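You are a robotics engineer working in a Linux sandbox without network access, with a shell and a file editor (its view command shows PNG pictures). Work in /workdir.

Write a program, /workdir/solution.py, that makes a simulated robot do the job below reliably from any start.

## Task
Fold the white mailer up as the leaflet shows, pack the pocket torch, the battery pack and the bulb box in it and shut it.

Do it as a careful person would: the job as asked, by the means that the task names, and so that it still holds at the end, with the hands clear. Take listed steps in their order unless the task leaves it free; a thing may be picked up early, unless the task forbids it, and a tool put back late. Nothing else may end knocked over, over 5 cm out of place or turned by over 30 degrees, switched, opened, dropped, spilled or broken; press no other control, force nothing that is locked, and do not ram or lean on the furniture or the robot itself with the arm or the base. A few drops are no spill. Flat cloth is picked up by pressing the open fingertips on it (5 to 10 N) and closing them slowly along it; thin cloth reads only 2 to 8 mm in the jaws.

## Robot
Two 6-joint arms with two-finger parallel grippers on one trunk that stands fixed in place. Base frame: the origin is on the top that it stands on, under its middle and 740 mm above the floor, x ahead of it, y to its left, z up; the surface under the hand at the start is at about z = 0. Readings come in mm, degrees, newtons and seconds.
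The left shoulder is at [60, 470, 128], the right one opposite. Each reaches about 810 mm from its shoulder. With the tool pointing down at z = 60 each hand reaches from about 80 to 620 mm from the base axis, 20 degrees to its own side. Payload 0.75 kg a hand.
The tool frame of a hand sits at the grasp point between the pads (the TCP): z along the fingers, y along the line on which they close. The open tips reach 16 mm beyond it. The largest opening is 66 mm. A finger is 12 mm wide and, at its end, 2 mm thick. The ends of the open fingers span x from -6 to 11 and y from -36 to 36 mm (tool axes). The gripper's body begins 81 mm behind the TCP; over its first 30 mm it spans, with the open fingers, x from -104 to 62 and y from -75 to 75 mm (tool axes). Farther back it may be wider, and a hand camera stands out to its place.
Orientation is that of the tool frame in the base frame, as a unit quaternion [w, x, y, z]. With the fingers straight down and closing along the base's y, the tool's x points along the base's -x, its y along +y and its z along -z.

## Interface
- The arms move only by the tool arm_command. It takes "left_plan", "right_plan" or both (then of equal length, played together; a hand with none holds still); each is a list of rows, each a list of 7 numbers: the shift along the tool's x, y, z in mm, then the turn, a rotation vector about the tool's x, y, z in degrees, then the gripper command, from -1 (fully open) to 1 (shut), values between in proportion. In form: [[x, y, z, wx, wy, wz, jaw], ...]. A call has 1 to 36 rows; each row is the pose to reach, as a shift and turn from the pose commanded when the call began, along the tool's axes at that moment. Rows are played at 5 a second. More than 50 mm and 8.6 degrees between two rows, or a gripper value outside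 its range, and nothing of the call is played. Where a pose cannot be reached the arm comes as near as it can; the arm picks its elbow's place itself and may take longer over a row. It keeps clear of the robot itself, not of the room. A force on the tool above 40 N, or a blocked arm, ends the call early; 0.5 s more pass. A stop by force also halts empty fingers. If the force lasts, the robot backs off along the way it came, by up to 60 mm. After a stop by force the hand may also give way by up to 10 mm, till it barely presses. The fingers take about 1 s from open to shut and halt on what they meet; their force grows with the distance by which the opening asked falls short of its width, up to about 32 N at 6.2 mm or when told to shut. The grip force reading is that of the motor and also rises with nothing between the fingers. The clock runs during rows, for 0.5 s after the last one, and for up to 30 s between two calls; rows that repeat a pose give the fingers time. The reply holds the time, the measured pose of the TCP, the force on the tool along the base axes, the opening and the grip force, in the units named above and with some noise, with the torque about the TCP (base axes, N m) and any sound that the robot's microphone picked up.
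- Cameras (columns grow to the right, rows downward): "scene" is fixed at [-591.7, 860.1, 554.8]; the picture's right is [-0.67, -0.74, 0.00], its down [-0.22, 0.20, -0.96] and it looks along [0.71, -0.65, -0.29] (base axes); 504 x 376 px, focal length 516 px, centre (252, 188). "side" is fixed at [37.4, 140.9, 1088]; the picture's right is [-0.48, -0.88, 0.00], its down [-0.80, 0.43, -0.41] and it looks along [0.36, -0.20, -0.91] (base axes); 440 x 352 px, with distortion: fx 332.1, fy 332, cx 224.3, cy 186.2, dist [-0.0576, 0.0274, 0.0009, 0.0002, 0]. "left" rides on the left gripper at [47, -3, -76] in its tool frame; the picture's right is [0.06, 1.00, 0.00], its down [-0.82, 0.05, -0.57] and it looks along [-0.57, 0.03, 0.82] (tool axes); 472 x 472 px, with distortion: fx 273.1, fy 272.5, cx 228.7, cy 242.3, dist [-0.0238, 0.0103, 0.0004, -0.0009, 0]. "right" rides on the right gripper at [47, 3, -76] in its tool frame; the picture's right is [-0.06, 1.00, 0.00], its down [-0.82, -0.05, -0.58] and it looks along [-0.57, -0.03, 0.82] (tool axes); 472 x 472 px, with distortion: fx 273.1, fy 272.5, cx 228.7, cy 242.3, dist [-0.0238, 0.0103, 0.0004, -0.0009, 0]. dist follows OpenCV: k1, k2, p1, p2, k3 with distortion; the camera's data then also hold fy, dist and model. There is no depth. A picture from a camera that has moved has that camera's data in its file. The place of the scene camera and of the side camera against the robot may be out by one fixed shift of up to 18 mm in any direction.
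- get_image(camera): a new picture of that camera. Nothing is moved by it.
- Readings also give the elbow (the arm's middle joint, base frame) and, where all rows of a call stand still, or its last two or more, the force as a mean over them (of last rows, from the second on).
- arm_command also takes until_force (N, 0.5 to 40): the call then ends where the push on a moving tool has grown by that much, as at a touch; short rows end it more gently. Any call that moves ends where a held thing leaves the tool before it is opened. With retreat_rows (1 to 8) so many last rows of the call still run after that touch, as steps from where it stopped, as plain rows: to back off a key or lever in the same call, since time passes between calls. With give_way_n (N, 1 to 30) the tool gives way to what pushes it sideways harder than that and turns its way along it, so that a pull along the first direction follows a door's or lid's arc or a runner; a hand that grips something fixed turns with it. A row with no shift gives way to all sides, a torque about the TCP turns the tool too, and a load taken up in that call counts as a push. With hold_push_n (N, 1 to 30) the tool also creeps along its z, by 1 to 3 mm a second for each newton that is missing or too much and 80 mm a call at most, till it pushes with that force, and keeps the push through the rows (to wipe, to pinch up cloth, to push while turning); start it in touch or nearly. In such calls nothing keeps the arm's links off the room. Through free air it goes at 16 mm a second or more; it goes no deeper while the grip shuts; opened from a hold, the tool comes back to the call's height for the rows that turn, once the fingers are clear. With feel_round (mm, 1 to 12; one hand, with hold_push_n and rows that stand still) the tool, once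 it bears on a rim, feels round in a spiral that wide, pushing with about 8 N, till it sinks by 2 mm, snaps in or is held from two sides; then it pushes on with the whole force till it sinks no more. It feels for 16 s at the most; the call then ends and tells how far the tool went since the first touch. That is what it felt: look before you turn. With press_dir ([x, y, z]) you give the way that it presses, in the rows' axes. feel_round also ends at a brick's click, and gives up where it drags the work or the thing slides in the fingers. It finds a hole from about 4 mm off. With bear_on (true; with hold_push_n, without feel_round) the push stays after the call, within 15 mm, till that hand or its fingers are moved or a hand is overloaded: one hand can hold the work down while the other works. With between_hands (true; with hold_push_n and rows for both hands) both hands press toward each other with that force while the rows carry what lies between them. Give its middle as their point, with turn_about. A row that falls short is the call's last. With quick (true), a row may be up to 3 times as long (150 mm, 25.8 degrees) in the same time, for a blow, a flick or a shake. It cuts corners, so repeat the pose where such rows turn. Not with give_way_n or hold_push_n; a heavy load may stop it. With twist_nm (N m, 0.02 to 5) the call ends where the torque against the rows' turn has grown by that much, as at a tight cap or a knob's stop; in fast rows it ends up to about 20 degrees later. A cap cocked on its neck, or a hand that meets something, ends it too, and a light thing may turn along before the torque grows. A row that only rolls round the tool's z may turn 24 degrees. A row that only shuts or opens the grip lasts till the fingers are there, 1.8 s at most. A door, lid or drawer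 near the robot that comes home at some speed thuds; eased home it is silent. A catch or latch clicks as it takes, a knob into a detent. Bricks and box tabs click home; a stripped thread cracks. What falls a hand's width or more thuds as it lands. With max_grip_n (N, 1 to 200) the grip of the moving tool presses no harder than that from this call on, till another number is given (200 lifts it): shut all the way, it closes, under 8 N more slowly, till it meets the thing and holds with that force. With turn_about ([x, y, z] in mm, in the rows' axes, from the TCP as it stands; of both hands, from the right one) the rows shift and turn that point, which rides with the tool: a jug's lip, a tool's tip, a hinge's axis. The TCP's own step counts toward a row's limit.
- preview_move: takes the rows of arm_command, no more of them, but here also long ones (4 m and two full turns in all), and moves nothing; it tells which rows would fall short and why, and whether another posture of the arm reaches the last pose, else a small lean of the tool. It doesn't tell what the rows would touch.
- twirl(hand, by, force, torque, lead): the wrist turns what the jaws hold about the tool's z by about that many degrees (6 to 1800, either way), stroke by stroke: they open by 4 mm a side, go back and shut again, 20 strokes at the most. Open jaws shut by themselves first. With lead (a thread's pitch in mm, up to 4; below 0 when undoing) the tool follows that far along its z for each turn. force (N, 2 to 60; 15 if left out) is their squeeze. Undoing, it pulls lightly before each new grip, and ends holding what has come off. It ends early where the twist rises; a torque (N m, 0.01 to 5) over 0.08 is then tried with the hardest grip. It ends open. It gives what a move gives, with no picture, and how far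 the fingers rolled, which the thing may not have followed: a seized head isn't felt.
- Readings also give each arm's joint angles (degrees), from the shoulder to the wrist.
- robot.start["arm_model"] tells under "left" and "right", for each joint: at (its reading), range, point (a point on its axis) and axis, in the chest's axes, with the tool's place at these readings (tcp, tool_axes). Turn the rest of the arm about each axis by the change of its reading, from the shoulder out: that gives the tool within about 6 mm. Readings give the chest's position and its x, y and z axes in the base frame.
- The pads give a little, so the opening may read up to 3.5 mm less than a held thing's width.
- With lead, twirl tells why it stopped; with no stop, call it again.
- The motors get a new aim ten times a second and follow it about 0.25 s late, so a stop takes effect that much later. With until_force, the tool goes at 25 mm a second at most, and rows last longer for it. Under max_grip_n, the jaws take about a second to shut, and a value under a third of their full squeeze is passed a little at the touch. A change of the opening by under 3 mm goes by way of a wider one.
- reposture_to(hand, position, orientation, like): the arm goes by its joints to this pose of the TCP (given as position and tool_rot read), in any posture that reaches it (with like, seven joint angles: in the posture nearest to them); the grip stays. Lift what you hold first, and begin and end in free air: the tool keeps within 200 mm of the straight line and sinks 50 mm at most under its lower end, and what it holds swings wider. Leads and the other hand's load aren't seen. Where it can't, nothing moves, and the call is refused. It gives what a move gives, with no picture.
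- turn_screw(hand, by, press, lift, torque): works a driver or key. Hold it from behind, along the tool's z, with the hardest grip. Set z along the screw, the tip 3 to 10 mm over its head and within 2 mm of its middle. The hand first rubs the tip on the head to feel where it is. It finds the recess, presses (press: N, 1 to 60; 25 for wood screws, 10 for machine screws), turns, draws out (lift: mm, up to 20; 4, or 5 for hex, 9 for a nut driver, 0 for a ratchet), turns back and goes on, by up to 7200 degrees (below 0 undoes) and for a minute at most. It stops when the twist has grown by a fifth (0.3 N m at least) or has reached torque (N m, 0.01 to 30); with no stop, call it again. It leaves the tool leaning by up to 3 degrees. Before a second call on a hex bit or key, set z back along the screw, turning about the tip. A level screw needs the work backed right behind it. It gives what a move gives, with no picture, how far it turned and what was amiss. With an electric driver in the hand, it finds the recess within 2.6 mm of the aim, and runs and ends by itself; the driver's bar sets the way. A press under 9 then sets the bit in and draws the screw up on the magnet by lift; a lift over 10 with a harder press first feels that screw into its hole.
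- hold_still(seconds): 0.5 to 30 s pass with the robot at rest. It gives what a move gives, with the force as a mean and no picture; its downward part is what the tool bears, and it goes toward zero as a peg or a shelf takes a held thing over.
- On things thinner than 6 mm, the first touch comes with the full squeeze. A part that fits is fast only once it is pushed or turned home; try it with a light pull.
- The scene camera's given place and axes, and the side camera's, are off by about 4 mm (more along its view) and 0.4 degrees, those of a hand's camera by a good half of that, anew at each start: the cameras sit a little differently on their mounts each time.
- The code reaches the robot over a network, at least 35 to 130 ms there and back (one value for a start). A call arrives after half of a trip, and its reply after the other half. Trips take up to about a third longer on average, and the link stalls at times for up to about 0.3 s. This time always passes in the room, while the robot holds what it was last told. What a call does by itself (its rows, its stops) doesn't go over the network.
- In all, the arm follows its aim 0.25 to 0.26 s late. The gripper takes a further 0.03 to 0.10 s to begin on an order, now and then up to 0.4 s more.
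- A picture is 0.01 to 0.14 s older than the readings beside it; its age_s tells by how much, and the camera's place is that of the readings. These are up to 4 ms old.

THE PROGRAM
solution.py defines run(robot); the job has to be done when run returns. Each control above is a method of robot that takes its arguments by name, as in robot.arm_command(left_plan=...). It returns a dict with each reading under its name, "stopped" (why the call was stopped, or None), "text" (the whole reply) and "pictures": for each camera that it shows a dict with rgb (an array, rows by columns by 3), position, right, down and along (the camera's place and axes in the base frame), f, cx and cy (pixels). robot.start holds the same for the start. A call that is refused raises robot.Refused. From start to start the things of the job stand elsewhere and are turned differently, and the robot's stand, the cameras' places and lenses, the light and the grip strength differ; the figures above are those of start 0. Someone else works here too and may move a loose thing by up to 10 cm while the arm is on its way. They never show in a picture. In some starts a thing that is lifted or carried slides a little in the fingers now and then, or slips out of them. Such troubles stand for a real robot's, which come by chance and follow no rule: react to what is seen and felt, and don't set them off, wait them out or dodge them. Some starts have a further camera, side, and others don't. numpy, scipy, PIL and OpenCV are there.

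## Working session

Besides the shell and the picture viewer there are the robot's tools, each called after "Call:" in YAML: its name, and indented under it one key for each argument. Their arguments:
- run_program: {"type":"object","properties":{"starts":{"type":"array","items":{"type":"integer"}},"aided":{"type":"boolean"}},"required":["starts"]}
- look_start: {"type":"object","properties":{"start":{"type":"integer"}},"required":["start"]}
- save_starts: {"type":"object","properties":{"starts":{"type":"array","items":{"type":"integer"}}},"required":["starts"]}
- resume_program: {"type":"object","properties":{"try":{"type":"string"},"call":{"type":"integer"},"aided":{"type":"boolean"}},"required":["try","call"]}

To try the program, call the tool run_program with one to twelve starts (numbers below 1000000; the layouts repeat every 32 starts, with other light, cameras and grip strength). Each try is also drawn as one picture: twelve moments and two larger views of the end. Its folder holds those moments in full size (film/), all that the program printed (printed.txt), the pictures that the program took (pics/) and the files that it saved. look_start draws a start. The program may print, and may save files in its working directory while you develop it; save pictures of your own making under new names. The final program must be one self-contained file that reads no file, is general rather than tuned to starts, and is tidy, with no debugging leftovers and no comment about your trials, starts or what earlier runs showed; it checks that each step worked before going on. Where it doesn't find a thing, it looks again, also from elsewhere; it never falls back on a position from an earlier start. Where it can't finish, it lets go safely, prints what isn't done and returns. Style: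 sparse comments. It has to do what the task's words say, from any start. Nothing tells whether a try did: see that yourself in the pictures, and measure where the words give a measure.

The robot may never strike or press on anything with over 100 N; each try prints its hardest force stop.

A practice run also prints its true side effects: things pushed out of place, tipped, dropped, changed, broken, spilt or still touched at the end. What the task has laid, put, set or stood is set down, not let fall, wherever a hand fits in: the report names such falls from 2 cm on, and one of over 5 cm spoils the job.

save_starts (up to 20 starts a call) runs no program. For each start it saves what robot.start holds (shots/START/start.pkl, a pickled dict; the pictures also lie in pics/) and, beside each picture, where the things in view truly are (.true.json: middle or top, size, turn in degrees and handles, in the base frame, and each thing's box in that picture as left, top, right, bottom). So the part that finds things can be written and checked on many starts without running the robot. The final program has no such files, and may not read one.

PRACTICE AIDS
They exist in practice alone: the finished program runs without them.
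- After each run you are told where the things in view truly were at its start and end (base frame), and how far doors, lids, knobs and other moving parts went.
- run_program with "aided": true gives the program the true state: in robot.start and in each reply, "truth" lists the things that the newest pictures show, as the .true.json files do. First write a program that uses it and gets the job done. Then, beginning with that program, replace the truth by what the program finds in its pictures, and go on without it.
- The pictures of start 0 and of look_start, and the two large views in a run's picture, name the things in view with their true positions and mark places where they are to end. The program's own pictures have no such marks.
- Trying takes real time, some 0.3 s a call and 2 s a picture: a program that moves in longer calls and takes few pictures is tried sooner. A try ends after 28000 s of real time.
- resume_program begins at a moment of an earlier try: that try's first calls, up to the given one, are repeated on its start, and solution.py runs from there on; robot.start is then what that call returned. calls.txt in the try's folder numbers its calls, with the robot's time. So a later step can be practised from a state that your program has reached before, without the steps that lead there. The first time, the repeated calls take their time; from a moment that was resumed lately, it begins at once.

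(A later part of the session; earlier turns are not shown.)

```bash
        raise Trouble(f'the {name} cannot be picked up')

    def set_down(self, arm, T, retreat):
        need(arm.width > 12, f'the {arm.holds} has slipped out')
        self.move(arm, back(T, 12), mm=10)
        self.move(arm, T, mm=3, rest=2)
        self.note(f'down {arm.width}')
        arm.holds, arm.load = None, arm.load[:0]
        self.grip(arm, min(66, arm.width + 8), max_grip_n=200)
        self.move(arm, back(T, 15), mm=5)
        self.move(arm, back(T, retreat), mm=15)

    def put_aside(self, arm, keep_off):
        """Sets the item in the hand down on the nearest bare spot that is off the given spheres."""
        name, (length, _, height) = arm.holds, ITEMS[arm.holds][0]
        cells = grid(TABLE_X, TABLE_Y)[::3, ::3][self.free[::3, ::3] > length / 2 + 20]
        around = np.concatenate([keep_off] + [item_spheres(*item) + [0, 0, 0, 25] for item in self.items.items()])
        cells = cells[(cdist(cells, around[:, :3]) - around[:, 3]).min(1) > length / 2 + 12]
        cells = cells[np.argsort(norm(cells - arm.goal[:3, 3], axis=1))[:40]]
        need(len(cells), f'there is no room for the {name}')
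        options = [tool(aim(self.bearing(arm, cell) + turn, 0), cell + 4.5 * EZ) for cell in cells for turn in (0, 90, -90)]
        k, path = self.choose(arm, [[raised(T, 45), T] for T in options], costs=np.arange(len(options)) / 30)
        self.go(arm, path[0])
        self.settle(arm)
        along = options[k][:3, :3] @ (arm.load[-1] - arm.load[0])[:3]
        self.set_down(arm, options[k], 55)
        self.items[name] = pose(axes(EZ, np.cross(EZ, along)), cells[k // 3] + EZ * height / 2)
        self.note(f'item {name}')

    def recover(self):
        """Lets go of the mailer and takes both hands off it; an item stays in the hand."""
        for arm in self.arms:
            if arm.holds in PANELS or arm.width < 12:
                arm.holds, arm.load = None, arm.load[:0]
            arm.press = 0
            for way in (back(arm.at, 55), raised(arm.at, 55), back(arm.at, 25)):
                try:
                    if not arm.holds:
                        self.grip(arm, min(66, arm.width + 16), max_grip_n=200)
                    if arm.at[2, 3] < 240:
                        self.move(arm, way)
                    break
                except (Trouble, self.robot.Refused):
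                    continue
E
rm ../src/e_job.py; cat > ../src/g_job.py <<'E'


# ---------------------------------------------------------------- the job

FRONT = ['front', 'front ear+', 'front ear-']
BACK = ['back', 'back ear+', 'back ear-', 'lid', 'tuck', 'wing+', 'wing-']
# where the hands reach best for the long walls, the side walls, the packing and the lid
FOR_WALLS, FOR_SIDES = planar(225, -110, 0), planar(290, -90, 90)
FOR_PACKING, FOR_LID = planar(310, -20, 90), planar(310, 45, 90)
# place in the mailer, the hand's tilt away from the lid, its rolls, and whether it grips the item lengthwise
PACKING = {TORCH: ((12, 22), 22, (90, -90), False), BATTERY: ((22, -20), 3, (180,), True),
           BULB: ((-38, -16), 3, (180,), False)}


class Job(Hands):
    def bent(self, name):
        return self.angles.get(name, 0)

    def prise(self, arm, name, length, along, peak=40):
        """Raises a flat flap: one fingertip stands by its crease, the other pinches its cut edge and lifts it."""
        def plan(finger):
            H = self.M @ crease(name, self.angles)
            return [H @ tool(aim(180, tilt - a, 90 * finger), [length - 61, along, z], w, finger) for a, z, w in track]

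        lifting = (0, 0, 0, 0, 0, 2, 5, 8, *np.linspace(12, peak, 7), *[peak] * 12)
        track = [(0, 25, 66), (0, .5, 66), (0, .5, 63), *[(a, .5, 60) for a in lifting]]
        for tilt in (2.4, 2.9, 2, 2.6, 3.2):
            if self.bent(name) > 9.5:
                return
            poses = self.work(arm, plan, (1, -1), 66, [name])
            self.move(arm, *poses[:2], mm=6)
            self.bear(arm, 8)
            self.follow(arm, poses[2:10], openings=[45] * 8, max_grip_n=6)
            arm.press = 13
            self.follow(arm, poses[10:])
            self.note(f'prised {arm.width}')
            self.grip(arm, 66, max_grip_n=200)
            arm.press = 0
            self.move(arm, raised(poses[-1], 20), raised(poses[0], 45), degrees=8)
            self.settle(arm, 3)
            self.adopt(self.weigh(self.picture(arm), [self.M], {name: (12, 24)}, (12, 12, 4), WIDE[1:]), [name])
        need(self.bent(name) > 9.5, f'the {name} flap does not come up')

    def sweep(self, arm, track, moving, turns=(0,), rolls=(90, -90), leans=(0,), holder=None):
        """Poses that take a fingertip along a track of (point, crease frame, tilt, opening).

        The hand points against the frame's z, tilted toward its crease; a negative opening names the leading finger."""
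        def plan(variant):
            turn, roll, lean = variant
            return [self.M @ tool(H[:3, :3] @ aim(180 + turn, tilt, roll) @ rot(EY * lean * sin(roll)), point, w, -sin(roll))
                    for point, H, tilt, w in track]

        return self.work(arm, plan, list(itertools.product(turns, rolls, leans)), abs(track[0][3]), moving, holder)

    def wedge(self, name, bent, radius, along, tilt):
        """A row of a track that squeezes a flap toward its parent, with a fingertip behind each."""
        angles = {**self.angles, **bent}
        H, point = crease(name, angles), on_flap(name, angles, radius, along)
        return point, H, tilt, -max(0, (apply(inv(H), point)[2] + 2.5) / sin(tilt))

    def arc(self, name, along, rows, opening=0):
        H = crease(name, self.angles)
        return [(on_flap(name, {**self.angles, name: a}, r, along), H, tilt, opening) for a, r, tilt in rows]

    def lay_out(self):
        """Sets aside the items that are in the way and slides the blank to where both hands reach it."""
        for name in ITEMS:
            self.seek(name)
        for _ in range(5):
            way = self.way_to(FOR_WALLS)
            if max(np.divide(gap(self.M, way[-1]), (14, 5))) < 1:
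                way = []
            walls_up = folded({'front': 90, 'back': 90}, GRID_PANEL, GRID_AT)[::2]
            swept = [(M, GRID_AT[::2], 18) for M in way] + [(way[-1] if way else self.M, GRID_AT[::2], 30)]
            swept += [(blend(FOR_WALLS, FOR_SIDES, t), walls_up, 22 + 8 * t) for t in np.linspace(0, 1, 9)]
            keep_off = np.concatenate([np.c_[apply(M, P), np.full(len(P), margin)] for M, P, margin in swept])
            blocking = [name for name, P in self.items.items() if distance(item_spheres(name, P), keep_off) < 0]
            for name in [arm.holds for arm in self.arms if arm.holds] + blocking:
                self.put_aside(self.pick(name), keep_off)
            if not way:
                return
            self.park(self.left)
            self.survey(self.right)
            self.slide(self.right, self.way_to(FOR_WALLS) if blocking else way)
            self.survey(self.right)
        raise Trouble('the blank does not get to its place')

    def fold_front(self):
        arm, holder = self.right, self.left
        self.park(holder)
        self.survey(arm, {'front': (20, 55, 88)})
        if self.bent('front') < 80:
            self.prise(arm, 'front', 62.5, 40)
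            rows = [(25, 85, 45), (0, 75, 45), (3, 53, 45)] + [(a, 53 - a / 25, 45) for a in (*range(15, 151, 15), 154)]
            holding = [(15, 38, -90)], [{'front': a} for a in (60, 120, 150)]
            poses = self.sweep(arm, self.arc('front', 30, rows), FRONT, (0, 20, -20), holder=holding)
            self.move(arm, *poses[:3], mm=6)
            self.move(arm, *poses[3:], mm=10)
            self.call('hold_still', seconds=10)
            self.note('over')
            self.move(arm, *poses[:5:-1], raised(poses[0], 50), mm=15)
            self.angles.update({'front': 88, 'front ear+': -12, 'front ear-': -12})
            self.note('front done#')
            self.lift_off(holder)
            self.park(holder)
            self.survey(arm, {'front': (20, 55), 'front ear+': (), 'front ear-': ()})
        need(self.bent('front') > 78, 'the front wall does not stay up')

    def fold_back(self):
        arm, holder = self.left, self.right
        holding = [(143, -10, 180), (170, 0, 180)], [{'back': a} for a in range(30, 151, 20)]
        self.park(holder)
        self.survey(arm, {'back': (35, 70, 88), 'tuck': (20,)})
        if self.bent('back') < 45:
            self.prise(arm, 'tuck', 56.8, 0)
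            rows = [(10, 240, 40), (0, 230, 40), (2, 205, 40)] + [(a, 204, max(40, 10 + a / 3)) for a in range(10, 141, 10)]
            poses = self.sweep(arm, self.arc('back', -20, rows, 66), BACK, (0, 20, -20), holder=holding)
            self.move(arm, *poses[:3], mm=6)
            self.move(arm, *poses[3:], mm=15, rest=12)
            self.note('over')
            self.move(arm, *poses[:10:-1], pose(None, self.M[:3, :3] @ [0, 170, 5]) @ poses[11], mm=15)
            self.angles['back'], holding = 70, None
            self.note('raised#')
        if self.bent('back') < 80:
            rows = [(35, 110, 55), (50, 50, 55)] + [(a, 50 - a / 40, 55) for a in (*range(60, 151, 15), 154)]
            poses = self.sweep(arm, self.arc('back', -45, rows), BACK, (0, 15, -15), holder=holding)
            self.move(arm, *poses, mm=8)
            self.insist(arm, poses[-1])
            self.call('hold_still', seconds=10)
            self.note('dwelt')
            self.move(arm, *poses[:2:-1], poses[0], mm=12)
            self.angles['back'] = 88
            self.note('back done#')
            self.lift_off(holder)
            self.park(arm)
            self.survey(holder, {'back': (35, 65), 'lid': (), 'tuck': ()})
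        need(self.bent('back') > 78, 'the back wall does not stay up')

    def bring(self, side, wall, goal):
        self.seize(side, wall, goal if max(np.divide(gap(self.M, goal), (20, 8))) > 1 else None)

    def fold_ears(self, side):
        arm, H = self.hands[side], crease('outer' + MARK[side], {})
        names = [f'{wall} ear{MARK[side]}' for wall in ('back', 'front')]
        self.bring(-side, 'front', FOR_SIDES)
        self.survey(arm, {'back': (), **dict.fromkeys(names, (0, 45, 85))})
        for name, way, twist in zip(names, (side, -side), (22, 10)):
            if self.bent(name) > 65:
                continue
            track = [(on_flap(name, {**self.angles, name: a}, 38, 17 * way, 5),
                      H @ planar(0, 0, -way * np.interp(a, (0, 150), (-5, twist))), 52, 0)
                     for a in (-50, *range(-30, 136, 15), 145)]
            track.insert(0, (track[0][0] + [55 * side, 0, 40], *track[0][1:]))
            poses = self.sweep(arm, track, [name], (0, 10, -10), (90, -90, 180))
            self.move(arm, *poses, mm=8, rest=18)
            self.note('ear over')
            self.move(arm, *poses[:8:-1], back(poses[9], 50), mm=15)
            self.angles[name] = 86
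            self.note('ear done#')
        self.survey(arm, {'back': (), **dict.fromkeys(names, (0, 45))})
        need(min(map(self.bent, names)) > 60, 'an ear does not stay in')

    def upright(self, arm, side):
        """Takes the lid by a wing and brings the back wall upright."""
        def plan(variant):
            A, B = (self.across('lid', {'back': a}, 55, -100 * side, *variant) for a in ((self.bent('back') + 90) / 2, 94))
            return [back(A, 65), A, B, back(B, 70)]

        poses = self.work(arm, plan, list(itertools.product(-side * np.array([45, 60, 75]), (1, -1))), 66)
        self.move(arm, *poses[:3], openings=[66, 66, 6], mm=8, rest=6)
        self.grip(arm, 50)
        self.move(arm, poses[3], mm=20)
        self.angles['back'] = 88
        self.note('upright')
        self.survey(arm, {'back': ()})

    def fold_side(self, side):
        """Raises a side wall and rolls its inner half over, between the fingers, till the tabs are in their slots."""
        arm = self.hands[side]
        names = outer, rim, inner = [part + MARK[side] for part in ('outer', 'rim', 'inner')]
        self.seize(-side, 'front' if side < 0 else 'outer')
        self.survey(arm, {'back': (), inner: (14,)})
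        if side < 0 and self.bent('back') < 87:
            self.upright(arm, side)
        self.prise(arm, inner, 60.7, -15 * side, 36)
        H = crease(outer, self.angles)

        def row(wall, top, flap, radius, tilt, opening):
            point = on_flap(inner, {outer: wall, rim: top, inner: flap}, radius, -20 * side)
            return point, H, tilt, -(min(66, (90.5 - side * point[0]) / cos(tilt)) if opening is None else opening)

        rise = [(0, 0, 25, 85, 40, 0), (0, 0, 0, 75, 40, 0), (0, 0, 3, 51, 40, 0), (0, 0, 20, 50, 40, 0),
                (12, 8, 24, 49, 40, 0), *[(wall, 8, 26, 49, 42, 0) for wall in (25, 40, 55, 70, 82, 93)]]
        leave = [(wall, 0, 10, 49, 48, 0) for wall in (70, 45, 20)]
        roll = [(20, 3, 15, 8, 52, 0), (40, 3, 15, 8, 52, 0), (55, 3, 15, 8, 48, 20), (70, 3, 15, 8, 44, 50),
                (88, 3, 15, 8, 40, 66), (90, 25, 18, 9, 40, 66), (90, 50, 20, 11, 40, 66), (90, 75, 22, 14, 40, 66),
                (90, 100, 25, 19, 40, 66)]
        lower = [(90, 95, 40, 31, 32, None), (90, 90, 55, 42, 24, None), (90, 85, 72, 47, 17, None)]
        track = [row(*r) for r in rise + leave + roll + lower]
        track += [(np.array([side * (90.3 - w * cos(tilt) / 2), -20, 15 + w * sin(tilt) / 2]), H, tilt, 0)
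                  for tilt, w in ((15, 20), (7, 14), (0, 10), (-6, 10))]
        poses, openings = self.sweep(arm, track, names), [abs(r[3]) for r in track]
        self.move(arm, *poses[:11], mm=8, rest=12)
        self.move(arm, *poses[11:15], mm=12)
        self.move(arm, *poses[15:19], openings=openings[15:19], mm=7)
        self.move(arm, *poses[19:23], openings=openings[19:23], mm=4, rest=15)
        self.note('rim')
        self.move(arm, *poses[23:26], openings=openings[23:26], mm=5)
        self.note('rolled')
        self.clicks = 0
        for _ in range(5):
            self.move(arm, poses[-4], openings=[26], mm=5)
            self.grip(arm, 0, max_grip_n=200)
            self.move(arm, *poses[-3:], mm=3, degrees=2.5)
            self.note(f'turn {arm.width}')
            self.grip(arm, 26)
            if self.clicks >= 2:
                break
        self.move(arm, poses[-2], raised(poses[-2], 90), mm=15)
        self.note('side done#')
        need(self.clicks >= 2, 'the tabs of a side wall do not click home')
        self.angles.update(dict.fromkeys([*names, 'back ear' + MARK[side], 'front ear' + MARK[side], 'back', 'front'], 90))

    def packed(self, view, name):
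        """Whether the view shows the item on the mailer's floor, clear of where the flaps go."""
        for _, P in view.find(name, CARD):
            S = item_spheres(name, inv(self.M) @ P)
            self.note(f'view packed {name} {S[:, :2].mean(0)}')
            if np.all(np.abs(S[:, :2] - (0, 4)) + .7 * S[:, 3:] < (70, 51)):
                return True
        return False

    def pack(self):
        if max(np.divide(gap(self.M, FOR_PACKING), (20, 8))) > 1:
            self.seize(-1, 'outer', FOR_PACKING)
        for arm in self.arms:
            self.release(arm)
        for name, ((x, y), tilt, rolls, lengthwise) in PACKING.items():
            def plan(roll):
                T = self.M @ tool(aim(90, tilt, roll), [x, y + tilt / 10, CARD + 4.5 + tilt / 7])
                return [back(T, 100), T]

            if name in self.inside:
                continue
            if not any(arm.holds for arm in self.arms):
                arm = self.nearer(self.items.get(name, self.M)[:3, 3])
                self.park(self.other(arm))
                self.survey(arm, {'lid': ()})
            arm = self.pick(name, lengthwise)
            self.set_down(arm, self.work(arm, plan, rolls, None)[1], 100)
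            self.inside.add(name)
            self.note('put#')
        self.park(self.left)
        view = self.survey(self.right, tilts=(4, 9))
        self.inside = {name for name in PACKING if self.packed(view, name)}
        need(len(self.inside) == len(PACKING), 'not all of the items are seen in the mailer')

    def bend_tuck(self):
        """Takes the tuck flap between the fingers and turns it over, with the lid leaning back."""
        def plan(variant):
            way = [self.across('tuck', {'lid': lid, 'tuck': tuck}, 11, 0, *variant) for lid, tuck in steps]
            return [back(way[0], 85), *way, back(way[-1], 85)]

        arm = self.right
        self.bring(1, 'outer', FOR_LID)
        self.survey(arm, {'lid': (), 'tuck': (20, 56)})
        if self.bent('tuck') < 48:
            steps = [(self.bent('lid'), self.bent('tuck')), (-4, 40), (-8, 52), (-11, 65), (-13, 80), (-15, 95), (-16, 106),
                     (-6, 80), (3, 58)]
            poses = self.work(arm, plan, list(itertools.product((40, 50), (1, -1))), 40, ['lid', 'tuck'])
            self.move(arm, *poses[:2], mm=10)
            self.grip(arm, 0, max_grip_n=200)
            self.move(arm, *poses[2:8], mm=7, rest=20)
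            self.note(f'tuck over {arm.width}#')
            self.move(arm, *poses[8:10], mm=10, degrees=6)
            self.grip(arm, 36)
            self.move(arm, poses[10], mm=15)
            self.angles['tuck'] = 57
            self.note('tuck done')
            self.survey(arm, {'lid': (), 'tuck': (20,)})
        need(self.bent('tuck') > 45, 'the tuck flap does not stay bent')

    def fold_wing(self, side):
        """Folds a wing onto the lid between the fingers; the lid gives way forward as it is pushed."""
        arm, name = self.hands[side], 'wing' + MARK[side]
        self.bring(-side, 'outer', FOR_PACKING if side > 0 else FOR_LID)
        self.survey(arm, {'lid': (), name: (0, 50, 95)})
        if self.bent(name) < 88:
            self.bear(self.other(arm), 8)
            lids = np.interp(range(12), (1, 4), (self.bent('lid'), max(self.bent('lid'), 3)))
            track = [self.wedge(name, {name: a, 'lid': lid}, 44, 53 * side, min(120, 180 - a / 2))
                     for a, lid in zip((-15, -15, *range(0, 161, 20), 168), lids)]
            track[0] = (track[0][0] + track[0][1][:3, :3] @ [45, 0, -25], *track[0][1:])
            poses, openings = self.sweep(arm, track, [name], leans=side * np.array([15, 30, 42])), [abs(r[3]) for r in track]
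            self.move(arm, *poses[1:], openings=openings[1:], mm=7)
            self.note('wing over')
            self.call('hold_still', seconds=5)
            self.move(arm, *poses[-2:5:-1], openings=openings[-2:5:-1], mm=15)
            self.move(arm, back(poses[6], 60), mm=15)
            self.angles[name] = 95
            self.note('wing done#')
            self.survey(arm, {'lid': (), name: (0, 50)})
        need(self.bent(name) > 84, 'a wing does not stay folded')

    def shut(self):
        """Squeezes the tuck flap toward the lid, steers it in behind the front wall and presses the lid down."""
        arm = self.right
        self.release(self.left)
        self.park(self.left)
        self.survey(arm, {'lid': (0, 50), 'tuck': ()})
        start, tuck = self.bent('lid'), self.bent('tuck')
        steps = [(start, tuck, 116), (start, tuck, 116), (3, 80, 120), (8, 100, 124), (20, 112, 124),
                 *[(lid, 118, 124) for lid in (30, 40, 50, 58, 64, 69)]]
        track = [self.wedge('tuck', {'lid': max(lid, start), 'tuck': tuck}, 33, 0, tilt) for lid, tuck, tilt in steps]
        track[0] = (track[0][0] + track[0][1][:3, :3] @ [28, 0, -35], *track[0][1:])
        for lid, tilt in ((72, 126), (77, 138), (83, 150), (90, 165), (93, 168)):
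            angles = {**self.angles, 'lid': lid}
            track.append((on_flap('lid', angles, 67, 0, 2.5), crease('tuck', angles), tilt, 62))
        poses, lag = self.sweep(arm, track, ['lid', 'tuck', 'wing+', 'wing-'], leans=(0, 15, 30, 45)), np.zeros(3)
        for i in range(1, len(poses)):
            self.move(arm, pose(None, lag) @ poses[i], openings=[abs(track[i][3])], mm=7, degrees=3)
            if 2 < i < 14:
                lag += .7 * (poses[i] - arm.at)[:3, 3]
                lag *= min(1, 14 / (norm(lag) + .01))
            self.note(f'shut {i} w{arm.width}' + '#' * (i in (7, 10)))
        self.bear(arm, 8)
        self.call('hold_still', seconds=10)
        self.lift_off(arm)
        self.angles.update(lid=90, tuck=90)
        self.note('shut done#')
        self.survey(arm, {'lid': (50, 70)})
        need(self.bent('lid') > 84, 'the lid does not stay shut')

    def finish(self):
        self.recover()
        for arm in self.arms:
            if arm.holds:
                self.put_aside(arm, np.c_[apply(self.M, folded(self.angles, GRID_PANEL, GRID_AT)), np.full(len(GRID_AT), 20)])
            self.park(arm)

    def do(self):
        steps = [('finding the things', self.take_stock), ('laying the blank ready', self.lay_out),
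                 ('the front wall', self.fold_front), ('the back wall', self.fold_back),
                 ('the left ears', lambda: self.fold_ears(1)), ('the right ears', lambda: self.fold_ears(-1)),
                 ('the right wall', lambda: self.fold_side(-1)), ('the left wall', lambda: self.fold_side(1)),
                 ('packing', self.pack), ('the left wing', lambda: self.fold_wing(1)), ('the tuck flap', self.bend_tuck),
                 ('the right wing', lambda: self.fold_wing(-1)), ('shutting', self.shut)]
        self.inside, failures = set(), 0
        while steps and failures < 4:
            try:
                self.note(f'STEP {steps[0][0]}')
                steps[0][1]()
                steps, failures = steps[1:], 0
            except (Trouble, self.robot.Refused) as trouble:
                print(f'At {steps[0][0]}: {trouble}')
                self.note(f'TROUBLE {trouble}#')
                failures += 1
                self.recover()
        print('Not done: ' + ', '.join(what for what, _ in steps) if steps else 'The mailer is folded, packed and shut.')
        try:
            self.finish()
        except (Trouble, self.robot.Refused) as trouble:
            print(f'At taking the hands away: {trouble}')


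def run(robot):
    Job(robot).do()
E
cat > ed.py <<'E'
S='/workdir/src/'; A,B,C,D,L,H,J=(S+f for f in ('a_geo.py','b_model.py','c_see.py','d_arm.py','e_look.py','f_hands.py','g_job.py'))
def sub(f,a,b,n=1):
    s=open(f).read(); assert a in s,(f,a); open(f,'w').write(s.replace(a,b,n))
def span(f,a,b,new):
    s=open(f).read(); i=s.index(a); k=s.index(b,i+1) if b else len(s); open(f,'w').write(s[:i]+new+s[k:])
E
tail -c 200 ../src/d_arm.py | cat -A | tail -4
```

```text
        q = arm.as_read(camera_pose(cam) @ inv(arm.given_mount), arm.q)$
        return View(cam, arm.true_pose(q) @ arm.mount, q)$
$
$
```

```bash
cd /workdir; wc -l src/*.py dev/*.py; cat src/a_geo.py src/b_model.py
```

```text
   156 src/a_geo.py
   111 src/b_model.py
   202 src/c_see.py
   288 src/d_arm.py
   190 src/e_look.py
   215 src/f_hands.py
   367 src/g_job.py
    37 dev/bot0.py
     3 dev/build.py
   136 dev/core.py
    33 dev/dbg.py
     5 dev/ed.py
    24 dev/exp1.py
    18 dev/exp2.py
    19 dev/exp3.py
    29 dev/exp4.py
    17 dev/exp5.py
    27 dev/exp_cal.py
    36 dev/exp_trk.py
    34 dev/fake.py
    23 dev/fk.py
    59 dev/geo.py
    63 dev/hx.py
    11 dev/lg.py
    85 dev/model.py
    28 dev/ov.py
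    16 dev/sheet.py
     2 dev/sol.py
     9 dev/t1.py
    13 dev/t2.py
    23 dev/t3.py
    37 dev/t4.py
    27 dev/t5.py
    28 dev/t6.py
    18 dev/t7.py
    42 dev/t8.py
    10 dev/t9.py
     7 dev/ta.py
    31 dev/tmpl.py
     9 dev/x1.py
    16 dev/x2.py
    19 dev/x3.py
  2523 total
"""Folds the white mailer, packs the torch, the battery pack and the bulb box, and shuts it."""
import functools
import itertools
import re

import cv2
import numpy as np
from scipy.ndimage import gaussian_filter, map_coordinates
from scipy.optimize import least_squares
from scipy.spatial.distance import cdist
from scipy.spatial.transform import Rotation

rad, deg, norm = np.radians, np.degrees, np.linalg.norm
EX, EY, EZ = np.eye(3)


class Trouble(Exception):
    pass


def need(condition, trouble):
    if not condition:
        raise Trouble(trouble)


# ---------------------------------------------------------------- geometry

def sin(a):
    return np.sin(rad(a))


def cos(a):
    return np.cos(rad(a))


def wrap(a):
    return (a + 180) % 360 - 180


def unit(v):
    return np.asarray(v, float) / norm(v)


def rot(v):
    return cv2.Rodrigues(rad(np.asarray(v, float)))[0]


def rotvec(R):
    return deg(Rotation.from_matrix(R).as_rotvec())


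def pose(R=None, p=(0, 0, 0)):
    T = np.eye(4)
    T[:3, 3] = p
    if R is not None:
        T[:3, :3] = R
    return T


def inv(T):
    return pose(T[:3, :3].T, -T[:3, :3].T @ T[:3, 3])


def apply(T, P):
    return np.asarray(P, float) @ T[:3, :3].T + T[:3, 3]


def about(point, turn):
    R = rot(turn)
    return pose(R, point - R @ point)


def planar(x, y, yaw):
    return pose(rot([0, 0, yaw]), (x, y, 0))


def back(T, distance):
    return T @ pose(None, -EZ * distance)


def yaw_of(T):
    return deg(np.arctan2(T[1, 0], T[0, 0]))


def raised(T, dz):
    return pose(None, (0, 0, dz)) @ T


def blend(A, B, t):
    return pose(A[:3, :3] @ rot(t * rotvec(A[:3, :3].T @ B[:3, :3])), A[:3, 3] + t * (B[:3, 3] - A[:3, 3]))


def delta(A, B):
    return np.r_[B[:3, 3] - A[:3, 3], rotvec(B[:3, :3] @ A[:3, :3].T)]


def nudge(T, d):
    return pose(rot(d[3:]) @ T[:3, :3], T[:3, 3] + d[:3])


def gap(A, B):
    d = delta(A, B)
    return norm(d[:3]), norm(d[3:])


def grid(xs, ys):
    return np.stack(np.meshgrid(xs, ys, [0.], indexing='ij'), -1)[:, :, 0]


def distance(A, B):
    """The least distance between two sets of spheres."""
    return (cdist(A[:, :3], B[:, :3]) - A[:, 3:] - B[:, 3]).min()


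def axes(z, y):
    z = unit(z)
    y = unit(y - z * np.dot(y, z))
    return np.stack([np.cross(y, z), y, z], 1)


def aim(azimuth, tilt, roll=0):
    """Tool pointing down, tilted toward the azimuth, closing across it at roll 0."""
    return rot([0, 0, azimuth]) @ rot([0, 180 - tilt, 0]) @ rot([0, 0, roll])


def tool(R, point, opening=0, finger=0, reach=16):
    """Tool pose that puts a fingertip (finger = +1 or -1), or the middle between them, at the point."""
    return pose(R, point - R @ [4, finger * opening / 2, reach])


def read_pose(reply, hand):
    w, x, y, z = reply[hand + '_tool_rot']
    return pose(Rotation.from_quat([x, y, z, w]).as_matrix(), reply[hand + '_position'])


def camera_pose(cam):
    U, _, V = np.linalg.svd(np.stack([cam['right'], cam['down'], cam['along']], 1))
    return pose(U @ V, cam['position'])


def project(cam, P):
    z = np.maximum(P[..., 2], 1e-3)
    x, y = P[..., 0] / z, P[..., 1] / z
    k = cam.get('dist', np.zeros(5))
    r2 = np.minimum(x * x + y * y, 3)
    g = 1 + k[0] * r2 + k[1] * r2 ** 2 + k[4] * r2 ** 3
    u = x * g + 2 * k[2] * x * y + k[3] * (r2 + 2 * x * x)
    v = y * g + k[2] * (r2 + 2 * y * y) + 2 * k[3] * x * y
    return np.stack([cam['f'] * u + cam['cx'], cam.get('fy', cam['f']) * v + cam['cy']], -1)


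def sample(image, uv, order=1, outside=None):
    mode = dict(mode='nearest') if outside is None else dict(mode='constant', cval=outside)
    return map_coordinates(image, [uv[..., 1], uv[..., 0]], order=order, **mode)


# ---------------------------------------------------------------- the mailer
# Its frame: origin under the middle of the floor, y toward the lid; '+' and '-' are the ends along x.

CARD = 3.0


def mirrored(points):
    return [(-x, y) for x, y in points[::-1]]


def arc(x, y, r, a0, a1, n):
    return [(x + r * cos(a), y + r * sin(a)) for a in np.linspace(a0, a1, n)]


def make_panels():
    """name: (parent, a point of the crease, the way out across it, outline)"""
    corner = [(72, 217.2), *arc(50, 252, 22, 0, 90, 5)]
    panels = {
        'floor': (None, (0, 0), (1, 0), [(-88.3, -52.5), (88.3, -52.5), (88.3, 52.5), (-88.3, 52.5)]),
        'front': ('floor', (0, -52.5), (0, -1),
                  [(-85, -115), *arc(0, -115, 11, 180, 0, 7), (85, -115), (85, -52.5), (-85, -52.5)]),
        'back': ('floor', (0, 52.5), (0, 1), [(-85, 52.5), (85, 52.5), (85, 115.5), (-85, 115.5)]),
        'lid': ('back', (0, 115.5), (0, 1), [(-77, 115.5), (77, 115.5), (77, 217.2), (-77, 217.2)]),
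        'tuck': ('lid', (0, 217.2), (0, 1), corner + mirrored(corner))}
    ear = [(85, 56.3), (130, 56.3), (133, 59.5), (133, 97.3), (109, 111), (85, 113.2)]
    wing = [(77, 118.4), (86, 119.5), (97, 124.4), (109, 133.8), (120, 145.8), (130.8, 161), (130.8, 191), (77, 210.5)]
    ends = {
        'back ear': ('back', (85, 52.5), ear),
        'front ear': ('front', (85, -52.5), [(x, -y) for x, y in ear[::-1]]),
        'wing': ('lid', (77, 115.5), wing),
        'outer': ('floor', (88.3, 0), [(88.3, -53.2), (151.2, -53.2), (151.2, 53.2), (88.3, 53.2)]),
        'rim': ('outer', (151.2, 0), [(151.2, -49), (158.3, -49), (158.3, 49), (151.2, 49)]),
        'inner': ('rim', (158.3, 0), [(158.3, -49), (219, -46.3), (219, 46.3), (158.3, 49)])}
    for s, mark in ((1, '+'), (-1, '-')):
        for name, (parent, (x, y), outline) in ends.items():
            parent += mark if parent in ends else ''
            panels[name + mark] = (parent, (s * x, y), (s, 0), outline if s > 0 else mirrored(outline))
    return {name: (parent, pose(axes(EZ, np.cross(EZ, [*way, 0])), (*point, CARD / 2)), np.array(outline, float))
            for name, (parent, point, way, outline) in panels.items()}


PANELS = make_panels()
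SLOTS = [np.array([(-2.3, -11.5), (-2.3, 11.5), (2.3, 11.5), (2.3, -11.5)]) + (x, y)
         for x in (-81.7, 81.7) for y in (-27.6, 27.6)]
MARK = {1: '+', -1: '-'}


def panel_poses(angles):
    poses = {}
    for name, (parent, H, _) in PANELS.items():
        poses[name] = poses[parent] @ about(H[:3, 3], -angles.get(name, 0) * H[:3, 1]) if parent else np.eye(4)
    return poses


def crease(name, angles):
    """Frame on a crease: x runs on from the parent panel, y along the crease, z out of the parent's inner face."""
    parent, H, _ = PANELS[name]
    return panel_poses(angles)[parent] @ H


def inside(outline, xy):
    a, b = outline, np.roll(outline, -1, 0)
    x, y = xy[:, :1], xy[:, 1:2]
    with np.errstate(all='ignore'):
        cross = a[:, 0] + (y - a[:, 1]) * (b[:, 0] - a[:, 0]) / (b[:, 1] - a[:, 1])
        return (((a[:, 1] > y) != (b[:, 1] > y)) & (x < cross)).sum(1) % 2 == 1


def panel_edges():
    """Points along the panels' edges: panel number, place, outward normal and whether the edge is cut."""
    rows = []
    for k, (name, (_, _, outline)) in enumerate(PANELS.items()):
        for ring in [outline] + (SLOTS if name == 'floor' else []):
            for a, b in zip(ring, np.roll(ring, -1, 0)):
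                t, n = unit(b - a), max(1, int(norm(b - a) / 4))
                rows += [(k, *(a + (b - a) * (i + .5) / n), CARD / 2, t[1], -t[0], 0) for i in range(n)]
    rows = np.array(rows)
    probe = rows[:, 1:3] + rows[:, 4:6] / 2
    cut = ~np.any([inside(p[2], probe) for p in PANELS.values()], 0) | np.any([inside(s, probe) for s in SLOTS], 0)
    keep = cut | (np.arange(len(cut)) % 2 == 0)
    return rows[keep, 0].astype(int), rows[keep, 1:4], rows[keep, 4:], cut[keep]


def surface_grid():
    grid = np.mgrid[-216:217:12, -112:275:12].reshape(2, -1).T.astype(float)
    rows = np.array([(k, x, y, CARD / 2) for k, p in enumerate(PANELS.values()) for x, y in grid[inside(p[2], grid)]])
    return np.r_[rows[:, 0].astype(int), EDGE_PANEL[::2]], np.r_[rows[:, 1:], EDGE_AT[::2]]


EDGE_PANEL, EDGE_AT, EDGE_OUT, EDGE_CUT = panel_edges()
GRID_PANEL, GRID_AT = surface_grid()
FACES = len(GRID_AT) - len(EDGE_AT[::2])


def folded(angles, panel, points, w=1):
    T = np.array(list(panel_poses(angles).values()))[panel]
    return np.einsum('nij,nj->ni', T[:, :3, :3], points) + w * T[:, :3, 3]


def hidden(angles, eye, points, panel):
    """Which points lie behind another panel as seen from the eye."""
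    out = np.zeros(len(points), bool)
    for k, (name, T) in enumerate(panel_poses(angles).items()):
        e, p = apply(inv(T), eye) - EZ * CARD / 2, apply(inv(T), points) - EZ * CARD / 2
        with np.errstate(all='ignore'):
            t = e[2] / (e[2] - p[:, 2])
        near = (panel != k) & (t > 0) & ((1 - t) * norm(p - e, axis=1) > .5)
        out[near] |= inside(PANELS[name][2], (e + (p[near] - e) * t[near, None])[:, :2])
    return out
```

```bash
cd /workdir; cat src/c_see.py
```

```text
# ---------------------------------------------------------------- pictures

FINGER_OUTLINE = np.array([[19.8, 14.8, -29.7], [9, .25, 16.2], [-.7, -.35, 15.3], [-20.1, 6.05, -24.2]])
FACE, OUTLINE, FLUTES = range(3)
TORCH, BATTERY, BULB = 'pocket torch', 'battery pack', 'bulb box'
# size, length of the coloured part, 1 or -1 for a light or dark end, test on red and blue against green
ITEMS = {TORCH: ((87, 18, 18), 67, -1, lambda red, blue: (red > .4) & (blue > -.45)),
         BATTERY: ((52, 30, 16), 44, 1, lambda red, blue: (blue - red > .3) & (blue > .06)),
         BULB: ((45, 26, 16), 45, 0, lambda red, blue: (blue < -.8) & (np.abs(red) < .45))}


def in_sight(eye, angles):
    """Marks that can be seen from the eye: number of the edge point, kind, offset from it and the way across."""
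    P, out = folded(angles, EDGE_PANEL, EDGE_AT), folded(angles, EDGE_PANEL, EDGE_OUT, 0)
    up = folded(angles, EDGE_PANEL, np.tile(EZ, (len(P), 1)), 0)
    ray = (P - eye) / norm(P - eye, axis=1)[:, None]
    across = np.cross(ray, np.cross(up, out))
    across *= (np.sign((across * out).sum(1)) / (norm(across, axis=1) + 1e-9))[:, None]
    facing = -(ray * up).sum(1)
    half = CARD / 2 * np.where(EDGE_CUT, np.abs((across * up).sum(1)), 1)[:, None]
    offsets = np.array([np.sign(facing)[:, None] * up * CARD / 2, across * half, 0 * P])
    past = P + across * (half + .6) - eye
    ground = eye - past * (eye[2] / np.minimum(past[:, 2], -1e-3))[:, None]
    open_cut = EDGE_CUT & ~hidden(angles, eye, P + offsets[FACE] + out, EDGE_PANEL)
    kind, i = np.nonzero([open_cut & (np.abs(facing) > .15) & (up[:, 2] * facing > .15),
                          (norm(ground, axis=1) < 420) & ~hidden(angles, eye, ground, -1),
                          open_cut & ((ray * out).sum(1) < -.45)])
    return i, kind, offsets[kind, i], across[i]


class View:
    """A picture with the camera's pose in the base frame."""

    def __init__(self, cam, C, posture=None):
        self.cam, self.C, self.posture = cam, C, posture
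        rgb = cam['rgb'].astype(np.float32)
        soft = cv2.GaussianBlur(rgb, (0, 0), 1)
        green = gaussian_filter(np.log((rgb[..., 1] + 8) / (rgb[..., 0] + 8)), .8)
        counts, levels = np.histogram(green[soft[..., 1] > 60], np.arange(.06, .36, .01))
        counts = gaussian_filter(counts.astype(float), 1.5)
        peaks = np.flatnonzero((counts >= np.roll(counts, 1)) & (counts >= np.roll(counts, -1)) & (counts > 800))
        self.green = green - (levels[peaks[-1]] + .005 if len(peaks) else .21)
        self.table = np.clip(1 + self.green / .15, 0, 1)
        light = np.percentile(np.r_[soft[..., 1][self.table > .7], 130], 70)
        block = np.ones((9, 9), np.uint8)
        dark = ((soft.max(2) < .6 * light) & (self.table < .55)).astype(np.uint8)
        self.robot = cv2.dilate(cv2.morphologyEx(dark, cv2.MORPH_OPEN, block), block)
        self.maps = -gaussian_filter(rgb[..., 0], .7) / 60, self.table * 1.3, np.clip(-self.green - .17, 0, .3) * 6
        self.white = (1 - 2 * self.table) * (self.robot == 0)

    def under(self, image, points):
        """What the image holds where the points are seen, and 0 for those out of sight."""
        P = apply(inv(self.C), points)
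        return sample(image, project(self.cam, P), 0, 0) * (P[..., 2] > .55 * norm(P, axis=-1))

    def onto(self, pixels, z):
        cam, eye = self.cam, self.C[:3, 3]
        K = np.array([[cam['f'], 0, cam['cx']], [0, cam.get('fy', cam['f']), cam['cy']], [0, 0, 1]])
        xy = cv2.undistortPoints(pixels.astype(float), K, np.array(cam.get('dist', np.zeros(5))))[:, 0]
        rays = np.c_[xy, np.ones(len(xy))] @ self.C[:3, :3].T
        return eye + rays * (z - eye[2]) / np.minimum(rays[:, 2:], -.05)

    def shadow(self, M, angles, corner, shape, cell):
        """The cells of a grid on the table that the mailer hides."""
        mask, eye = np.zeros(shape, np.float32), self.C[:3, 3]
        for (_, _, outline), T in zip(PANELS.values(), panel_poses(angles).values()):
            rays = apply(M @ T, np.c_[outline, np.full(len(outline), CARD / 2)]) - eye
            cells = ((eye - rays * eye[2] / np.minimum(rays[:, 2:], -10))[:, :2] - corner) / cell
            cv2.fillPoly(mask, [cells[:, ::-1].round().astype(np.int32)], 1)
        return mask

    def locate(self, angles, near, span, turns):
        """Seeks the mailer's silhouette about a place; gives how well it fits at best, and where."""
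        cell, half, best = 5, 320, (-1, near)
        steps = np.arange(-span - half, span + half + 1, cell)
        white = self.under(self.white, grid(near[0, 3] + steps, near[1, 3] + steps)).astype(np.float32)
        for turn in turns:
            M = near @ planar(0, 0, turn)
            mask = self.shadow(M, angles, M[:2, 3] - half, (2 * half // cell + 1,) * 2, cell)
            ring = cv2.dilate(mask, np.ones((11, 11))) - mask
            scores = cv2.matchTemplate(white, mask / max(1, mask.sum()) - ring / max(1, ring.sum()), cv2.TM_CCORR)
            i, k = np.unravel_index(scores.argmax(), scores.shape)
            best = max(best, (scores[i, k] / 2, planar(i * cell - span, k * cell - span, 0) @ M), key=lambda r: r[0])
        return best

    def find(self, name, floor=0):
        """The places of the patches that have an item's colour and size, each with its misfit."""
        (length, width, height), painted, end, colour = ITEMS[name]
        r, g, b = np.moveaxis(np.log(self.cam['rgb'] + 8.), 2, 0)
        mask = cv2.morphologyEx(colour(r - g, b - g).astype(np.uint8), cv2.MORPH_CLOSE, np.ones((3, 3)))
        found, eye, z = [], self.C[:3, 3], floor + height / 2
        for contour in cv2.findContours(mask, cv2.RETR_EXTERNAL, cv2.CHAIN_APPROX_NONE)[0]:
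            hull = cv2.convexHull(contour)
            if cv2.contourArea(contour) < max(30, .75 * cv2.contourArea(hull)):
                continue
            m = cv2.moments(self.onto(hull, z)[:, :2].astype(np.float32))
            centre = np.array([m['m10'] / m['m00'], m['m01'] / m['m00'], z])
            spread, ways = np.linalg.eigh(np.array([[m['mu20'], m['mu11']], [m['mu11'], m['mu02']]]) / m['m00'])
            ray, along = centre - eye, np.r_[ways[:, 1], 0]
            size = np.sqrt(12 * np.abs(spread)) + norm(ray) / self.cam['f']
            sides = .6 * height * np.abs(ray[:2] @ ways) / -ray[2]
            misfit = norm((size - sides) / (width, painted) - 1)
            ends = self.under(.7 * end * g - self.table, centre + np.outer([1, -1], along) * length / 2)
            along *= 1 if ends[0] >= ends[1] else -1
            if misfit < .3 and -ray[2] > .5 * norm(ray):
                found.append((misfit, pose(axes(EZ, np.cross(EZ, along)), centre + along * (length - painted) / 2)))
        return found

    def edges(self, C, angles, reach):
        """Seeks each mark across its edge; gives point, kind, way across, place found and whether it is clear."""
        i, kind, offset, across = in_sight(C[:3, 3], angles)
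        P = folded(angles, EDGE_PANEL[i], EDGE_AT[i])
        base, uv, ahead = (project(self.cam, apply(inv(C), P + d)) for d in (0, offset, offset + across))
        n = (ahead - uv) / (norm(ahead - uv, axis=1)[:, None] + 1e-9)
        ok = (apply(inv(C), P)[:, 2] > 20) & (sample(self.robot, uv, 0, 1) == 0)
        i, kind, base, uv, n = (a[ok] for a in (i, kind, base, uv, n))
        s = np.arange(-reach - 3.5, reach + 3.51, .5)
        line, beside = uv[:, None] + n[:, None] * s[:, None], n[:, None, ::-1] * [1.5, -1.5]
        profile = np.zeros(line.shape[:2])
        for k, image in enumerate(self.maps):
            profile[kind == k] = np.mean([sample(image, (line + d * beside)[kind == k]) for d in (-1, 0, 1)], 0)

        def at(d):
            return profile[:, 7 + d:len(s) - 7 + d]

        ridge = (at(-2) + at(0) + at(2)) / 3 - (at(-7) + at(7)) / 2
        score = np.choose(kind[:, None], [at(2) - at(-2), (at(2) + at(4) - at(-2) - at(-4)) / 2, ridge])
        score *= sample(self.robot, line, 0, 1)[:, 7:-7] == 0
        s = s[7:-7]
        j = ((np.minimum(score, 1) + .2 * score) * (1 - .5 * (s / reach) ** 2)).argmax(1).clip(1, len(s) - 2)
        a, b, c = (score[np.arange(len(j)), j + k] for k in (-1, 0, 1))
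        found = s[j] + .5 * np.clip((a - c) / (2 * (a - 2 * b + c) - 1e-6), -1, 1)
        return i, kind, n, (base * n).sum(1) + found, (b > .37) & (a > 0) & (c > 0)


class Fit:
    """Fits the mailer's place, the free creases (name: spread in degrees) and small camera errors to a view."""

    def __init__(self, view, M, angles, free=(), slide=(8, 8, 3), camera=(.8, .25), reaches=(16, 10, 6, 4, 3)):
        free = dict(free)
        spread = np.r_[slide, list(free.values()), np.repeat(camera, 3)]
        x = np.zeros(len(spread))

        def state(x):
            v = x * spread
            place = M @ planar(*v[:3])
            bent = {**angles, **{name: angles.get(name, 0) + d for name, d in zip(free, v[3:])}}
            return place, bent, nudge(inv(place) @ view.C, v[-6:])

        def errors(x):
            _, bent, C = state(x)
            return (project(view.cam, apply(inv(C), folded(bent, EDGE_PANEL[i], EDGE_AT[i]))) * n).sum(1) - target

        for reach in reaches:
            _, bent, C = state(x)
            i, kind, n, target, clear = view.edges(C, bent, reach)
            for _ in range(3):
                r = errors(x)
                J = np.stack([(errors(x + 1e-3 * e) - r) * 1e3 for e in np.eye(len(x))], 1)
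                weight = clear / (1 + (4 * r / reach) ** 2) * (2 / reach) ** 2 * np.where(kind == FACE, 1, .5)
                A = J.T @ (J * weight[:, None]) + np.eye(len(x))
                x = x - np.linalg.solve(A, J.T @ (weight * r) + x)
        self.M, self.angles, self.camera = state(x)
        self.covariance = np.linalg.inv(A) * np.outer(spread, spread)
        matched, sure = clear & (np.abs(errors(x)) < 1.6), kind != FACE
        self.matched, self.share = matched.sum(), (matched & sure).sum() / max(1, sure.sum())
        P = apply(inv(self.camera), folded(self.angles, GRID_PANEL[:FACES], GRID_AT[:FACES]))
        under = view.under(view.white, apply(view.C, P))
        self.bare = (under < -.4).sum() / max(40, (under != 0).sum())
        self.score = (self.matched - (sure & ~matched).sum() / 3) * (1 - 2 * self.bare)
        self.good = self.matched > 30 and self.share > .45 and self.bare < .12
        self.wrong = self.bare > .2 or (self.share < .28 and sure.sum() > 40)


def camera_shift(views, mount):
    """How far a hand's camera sits from its given place, from the outlines of the open fingers."""
    points, ways = [], []
    for side in (-1, 1):
        f = (FINGER_OUTLINE + [0, 33, 0]) * [1, side, 1]
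        for k, parts in enumerate((np.linspace(.3, .93, 8), (.3, .5, .7), np.linspace(.07, .9, 8))):
            points += [f[k] + (f[k + 1] - f[k]) * t for t in parts]
            ways += [unit(f[k + 1] - f[k]) * side] * len(parts)
    points, shift = np.array(points), np.zeros(3)
    image = gaussian_filter(np.max([w.cam['rgb'][..., 1] for w in views], 0).astype(np.float32), .7)

    def pixels(P):
        return project(views[0].cam, apply(inv(mount), P))

    for reach in (22, 14, 8, 4, 3):
        uv = pixels(points - shift)
        t = pixels(points + ways - shift) - uv
        n = t[:, ::-1] * [-1, 1] / norm(t, axis=1)[:, None]
        s = np.arange(-reach - 1, reach + 1.01, .25)
        profile = sample(image, uv[:, None] + n[:, None] * s[:, None])
        step = (profile[:, 8:] - profile[:, :-8]) * np.sign(np.median(profile[:, -1] - profile[:, 0]))
        step *= np.minimum(profile[:, 8:], profile[:, :-8]) < 110
        target, clear = (uv * n).sum(1) + s[4:-4][step.argmax(1)], step.max(1) > 20
        shift = least_squares(lambda d: np.r_[((pixels(points - d) * n).sum(1) - target) * clear, d / 2.5],
                              shift, loss='cauchy', f_scale=reach / 5).x
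    return shift
```

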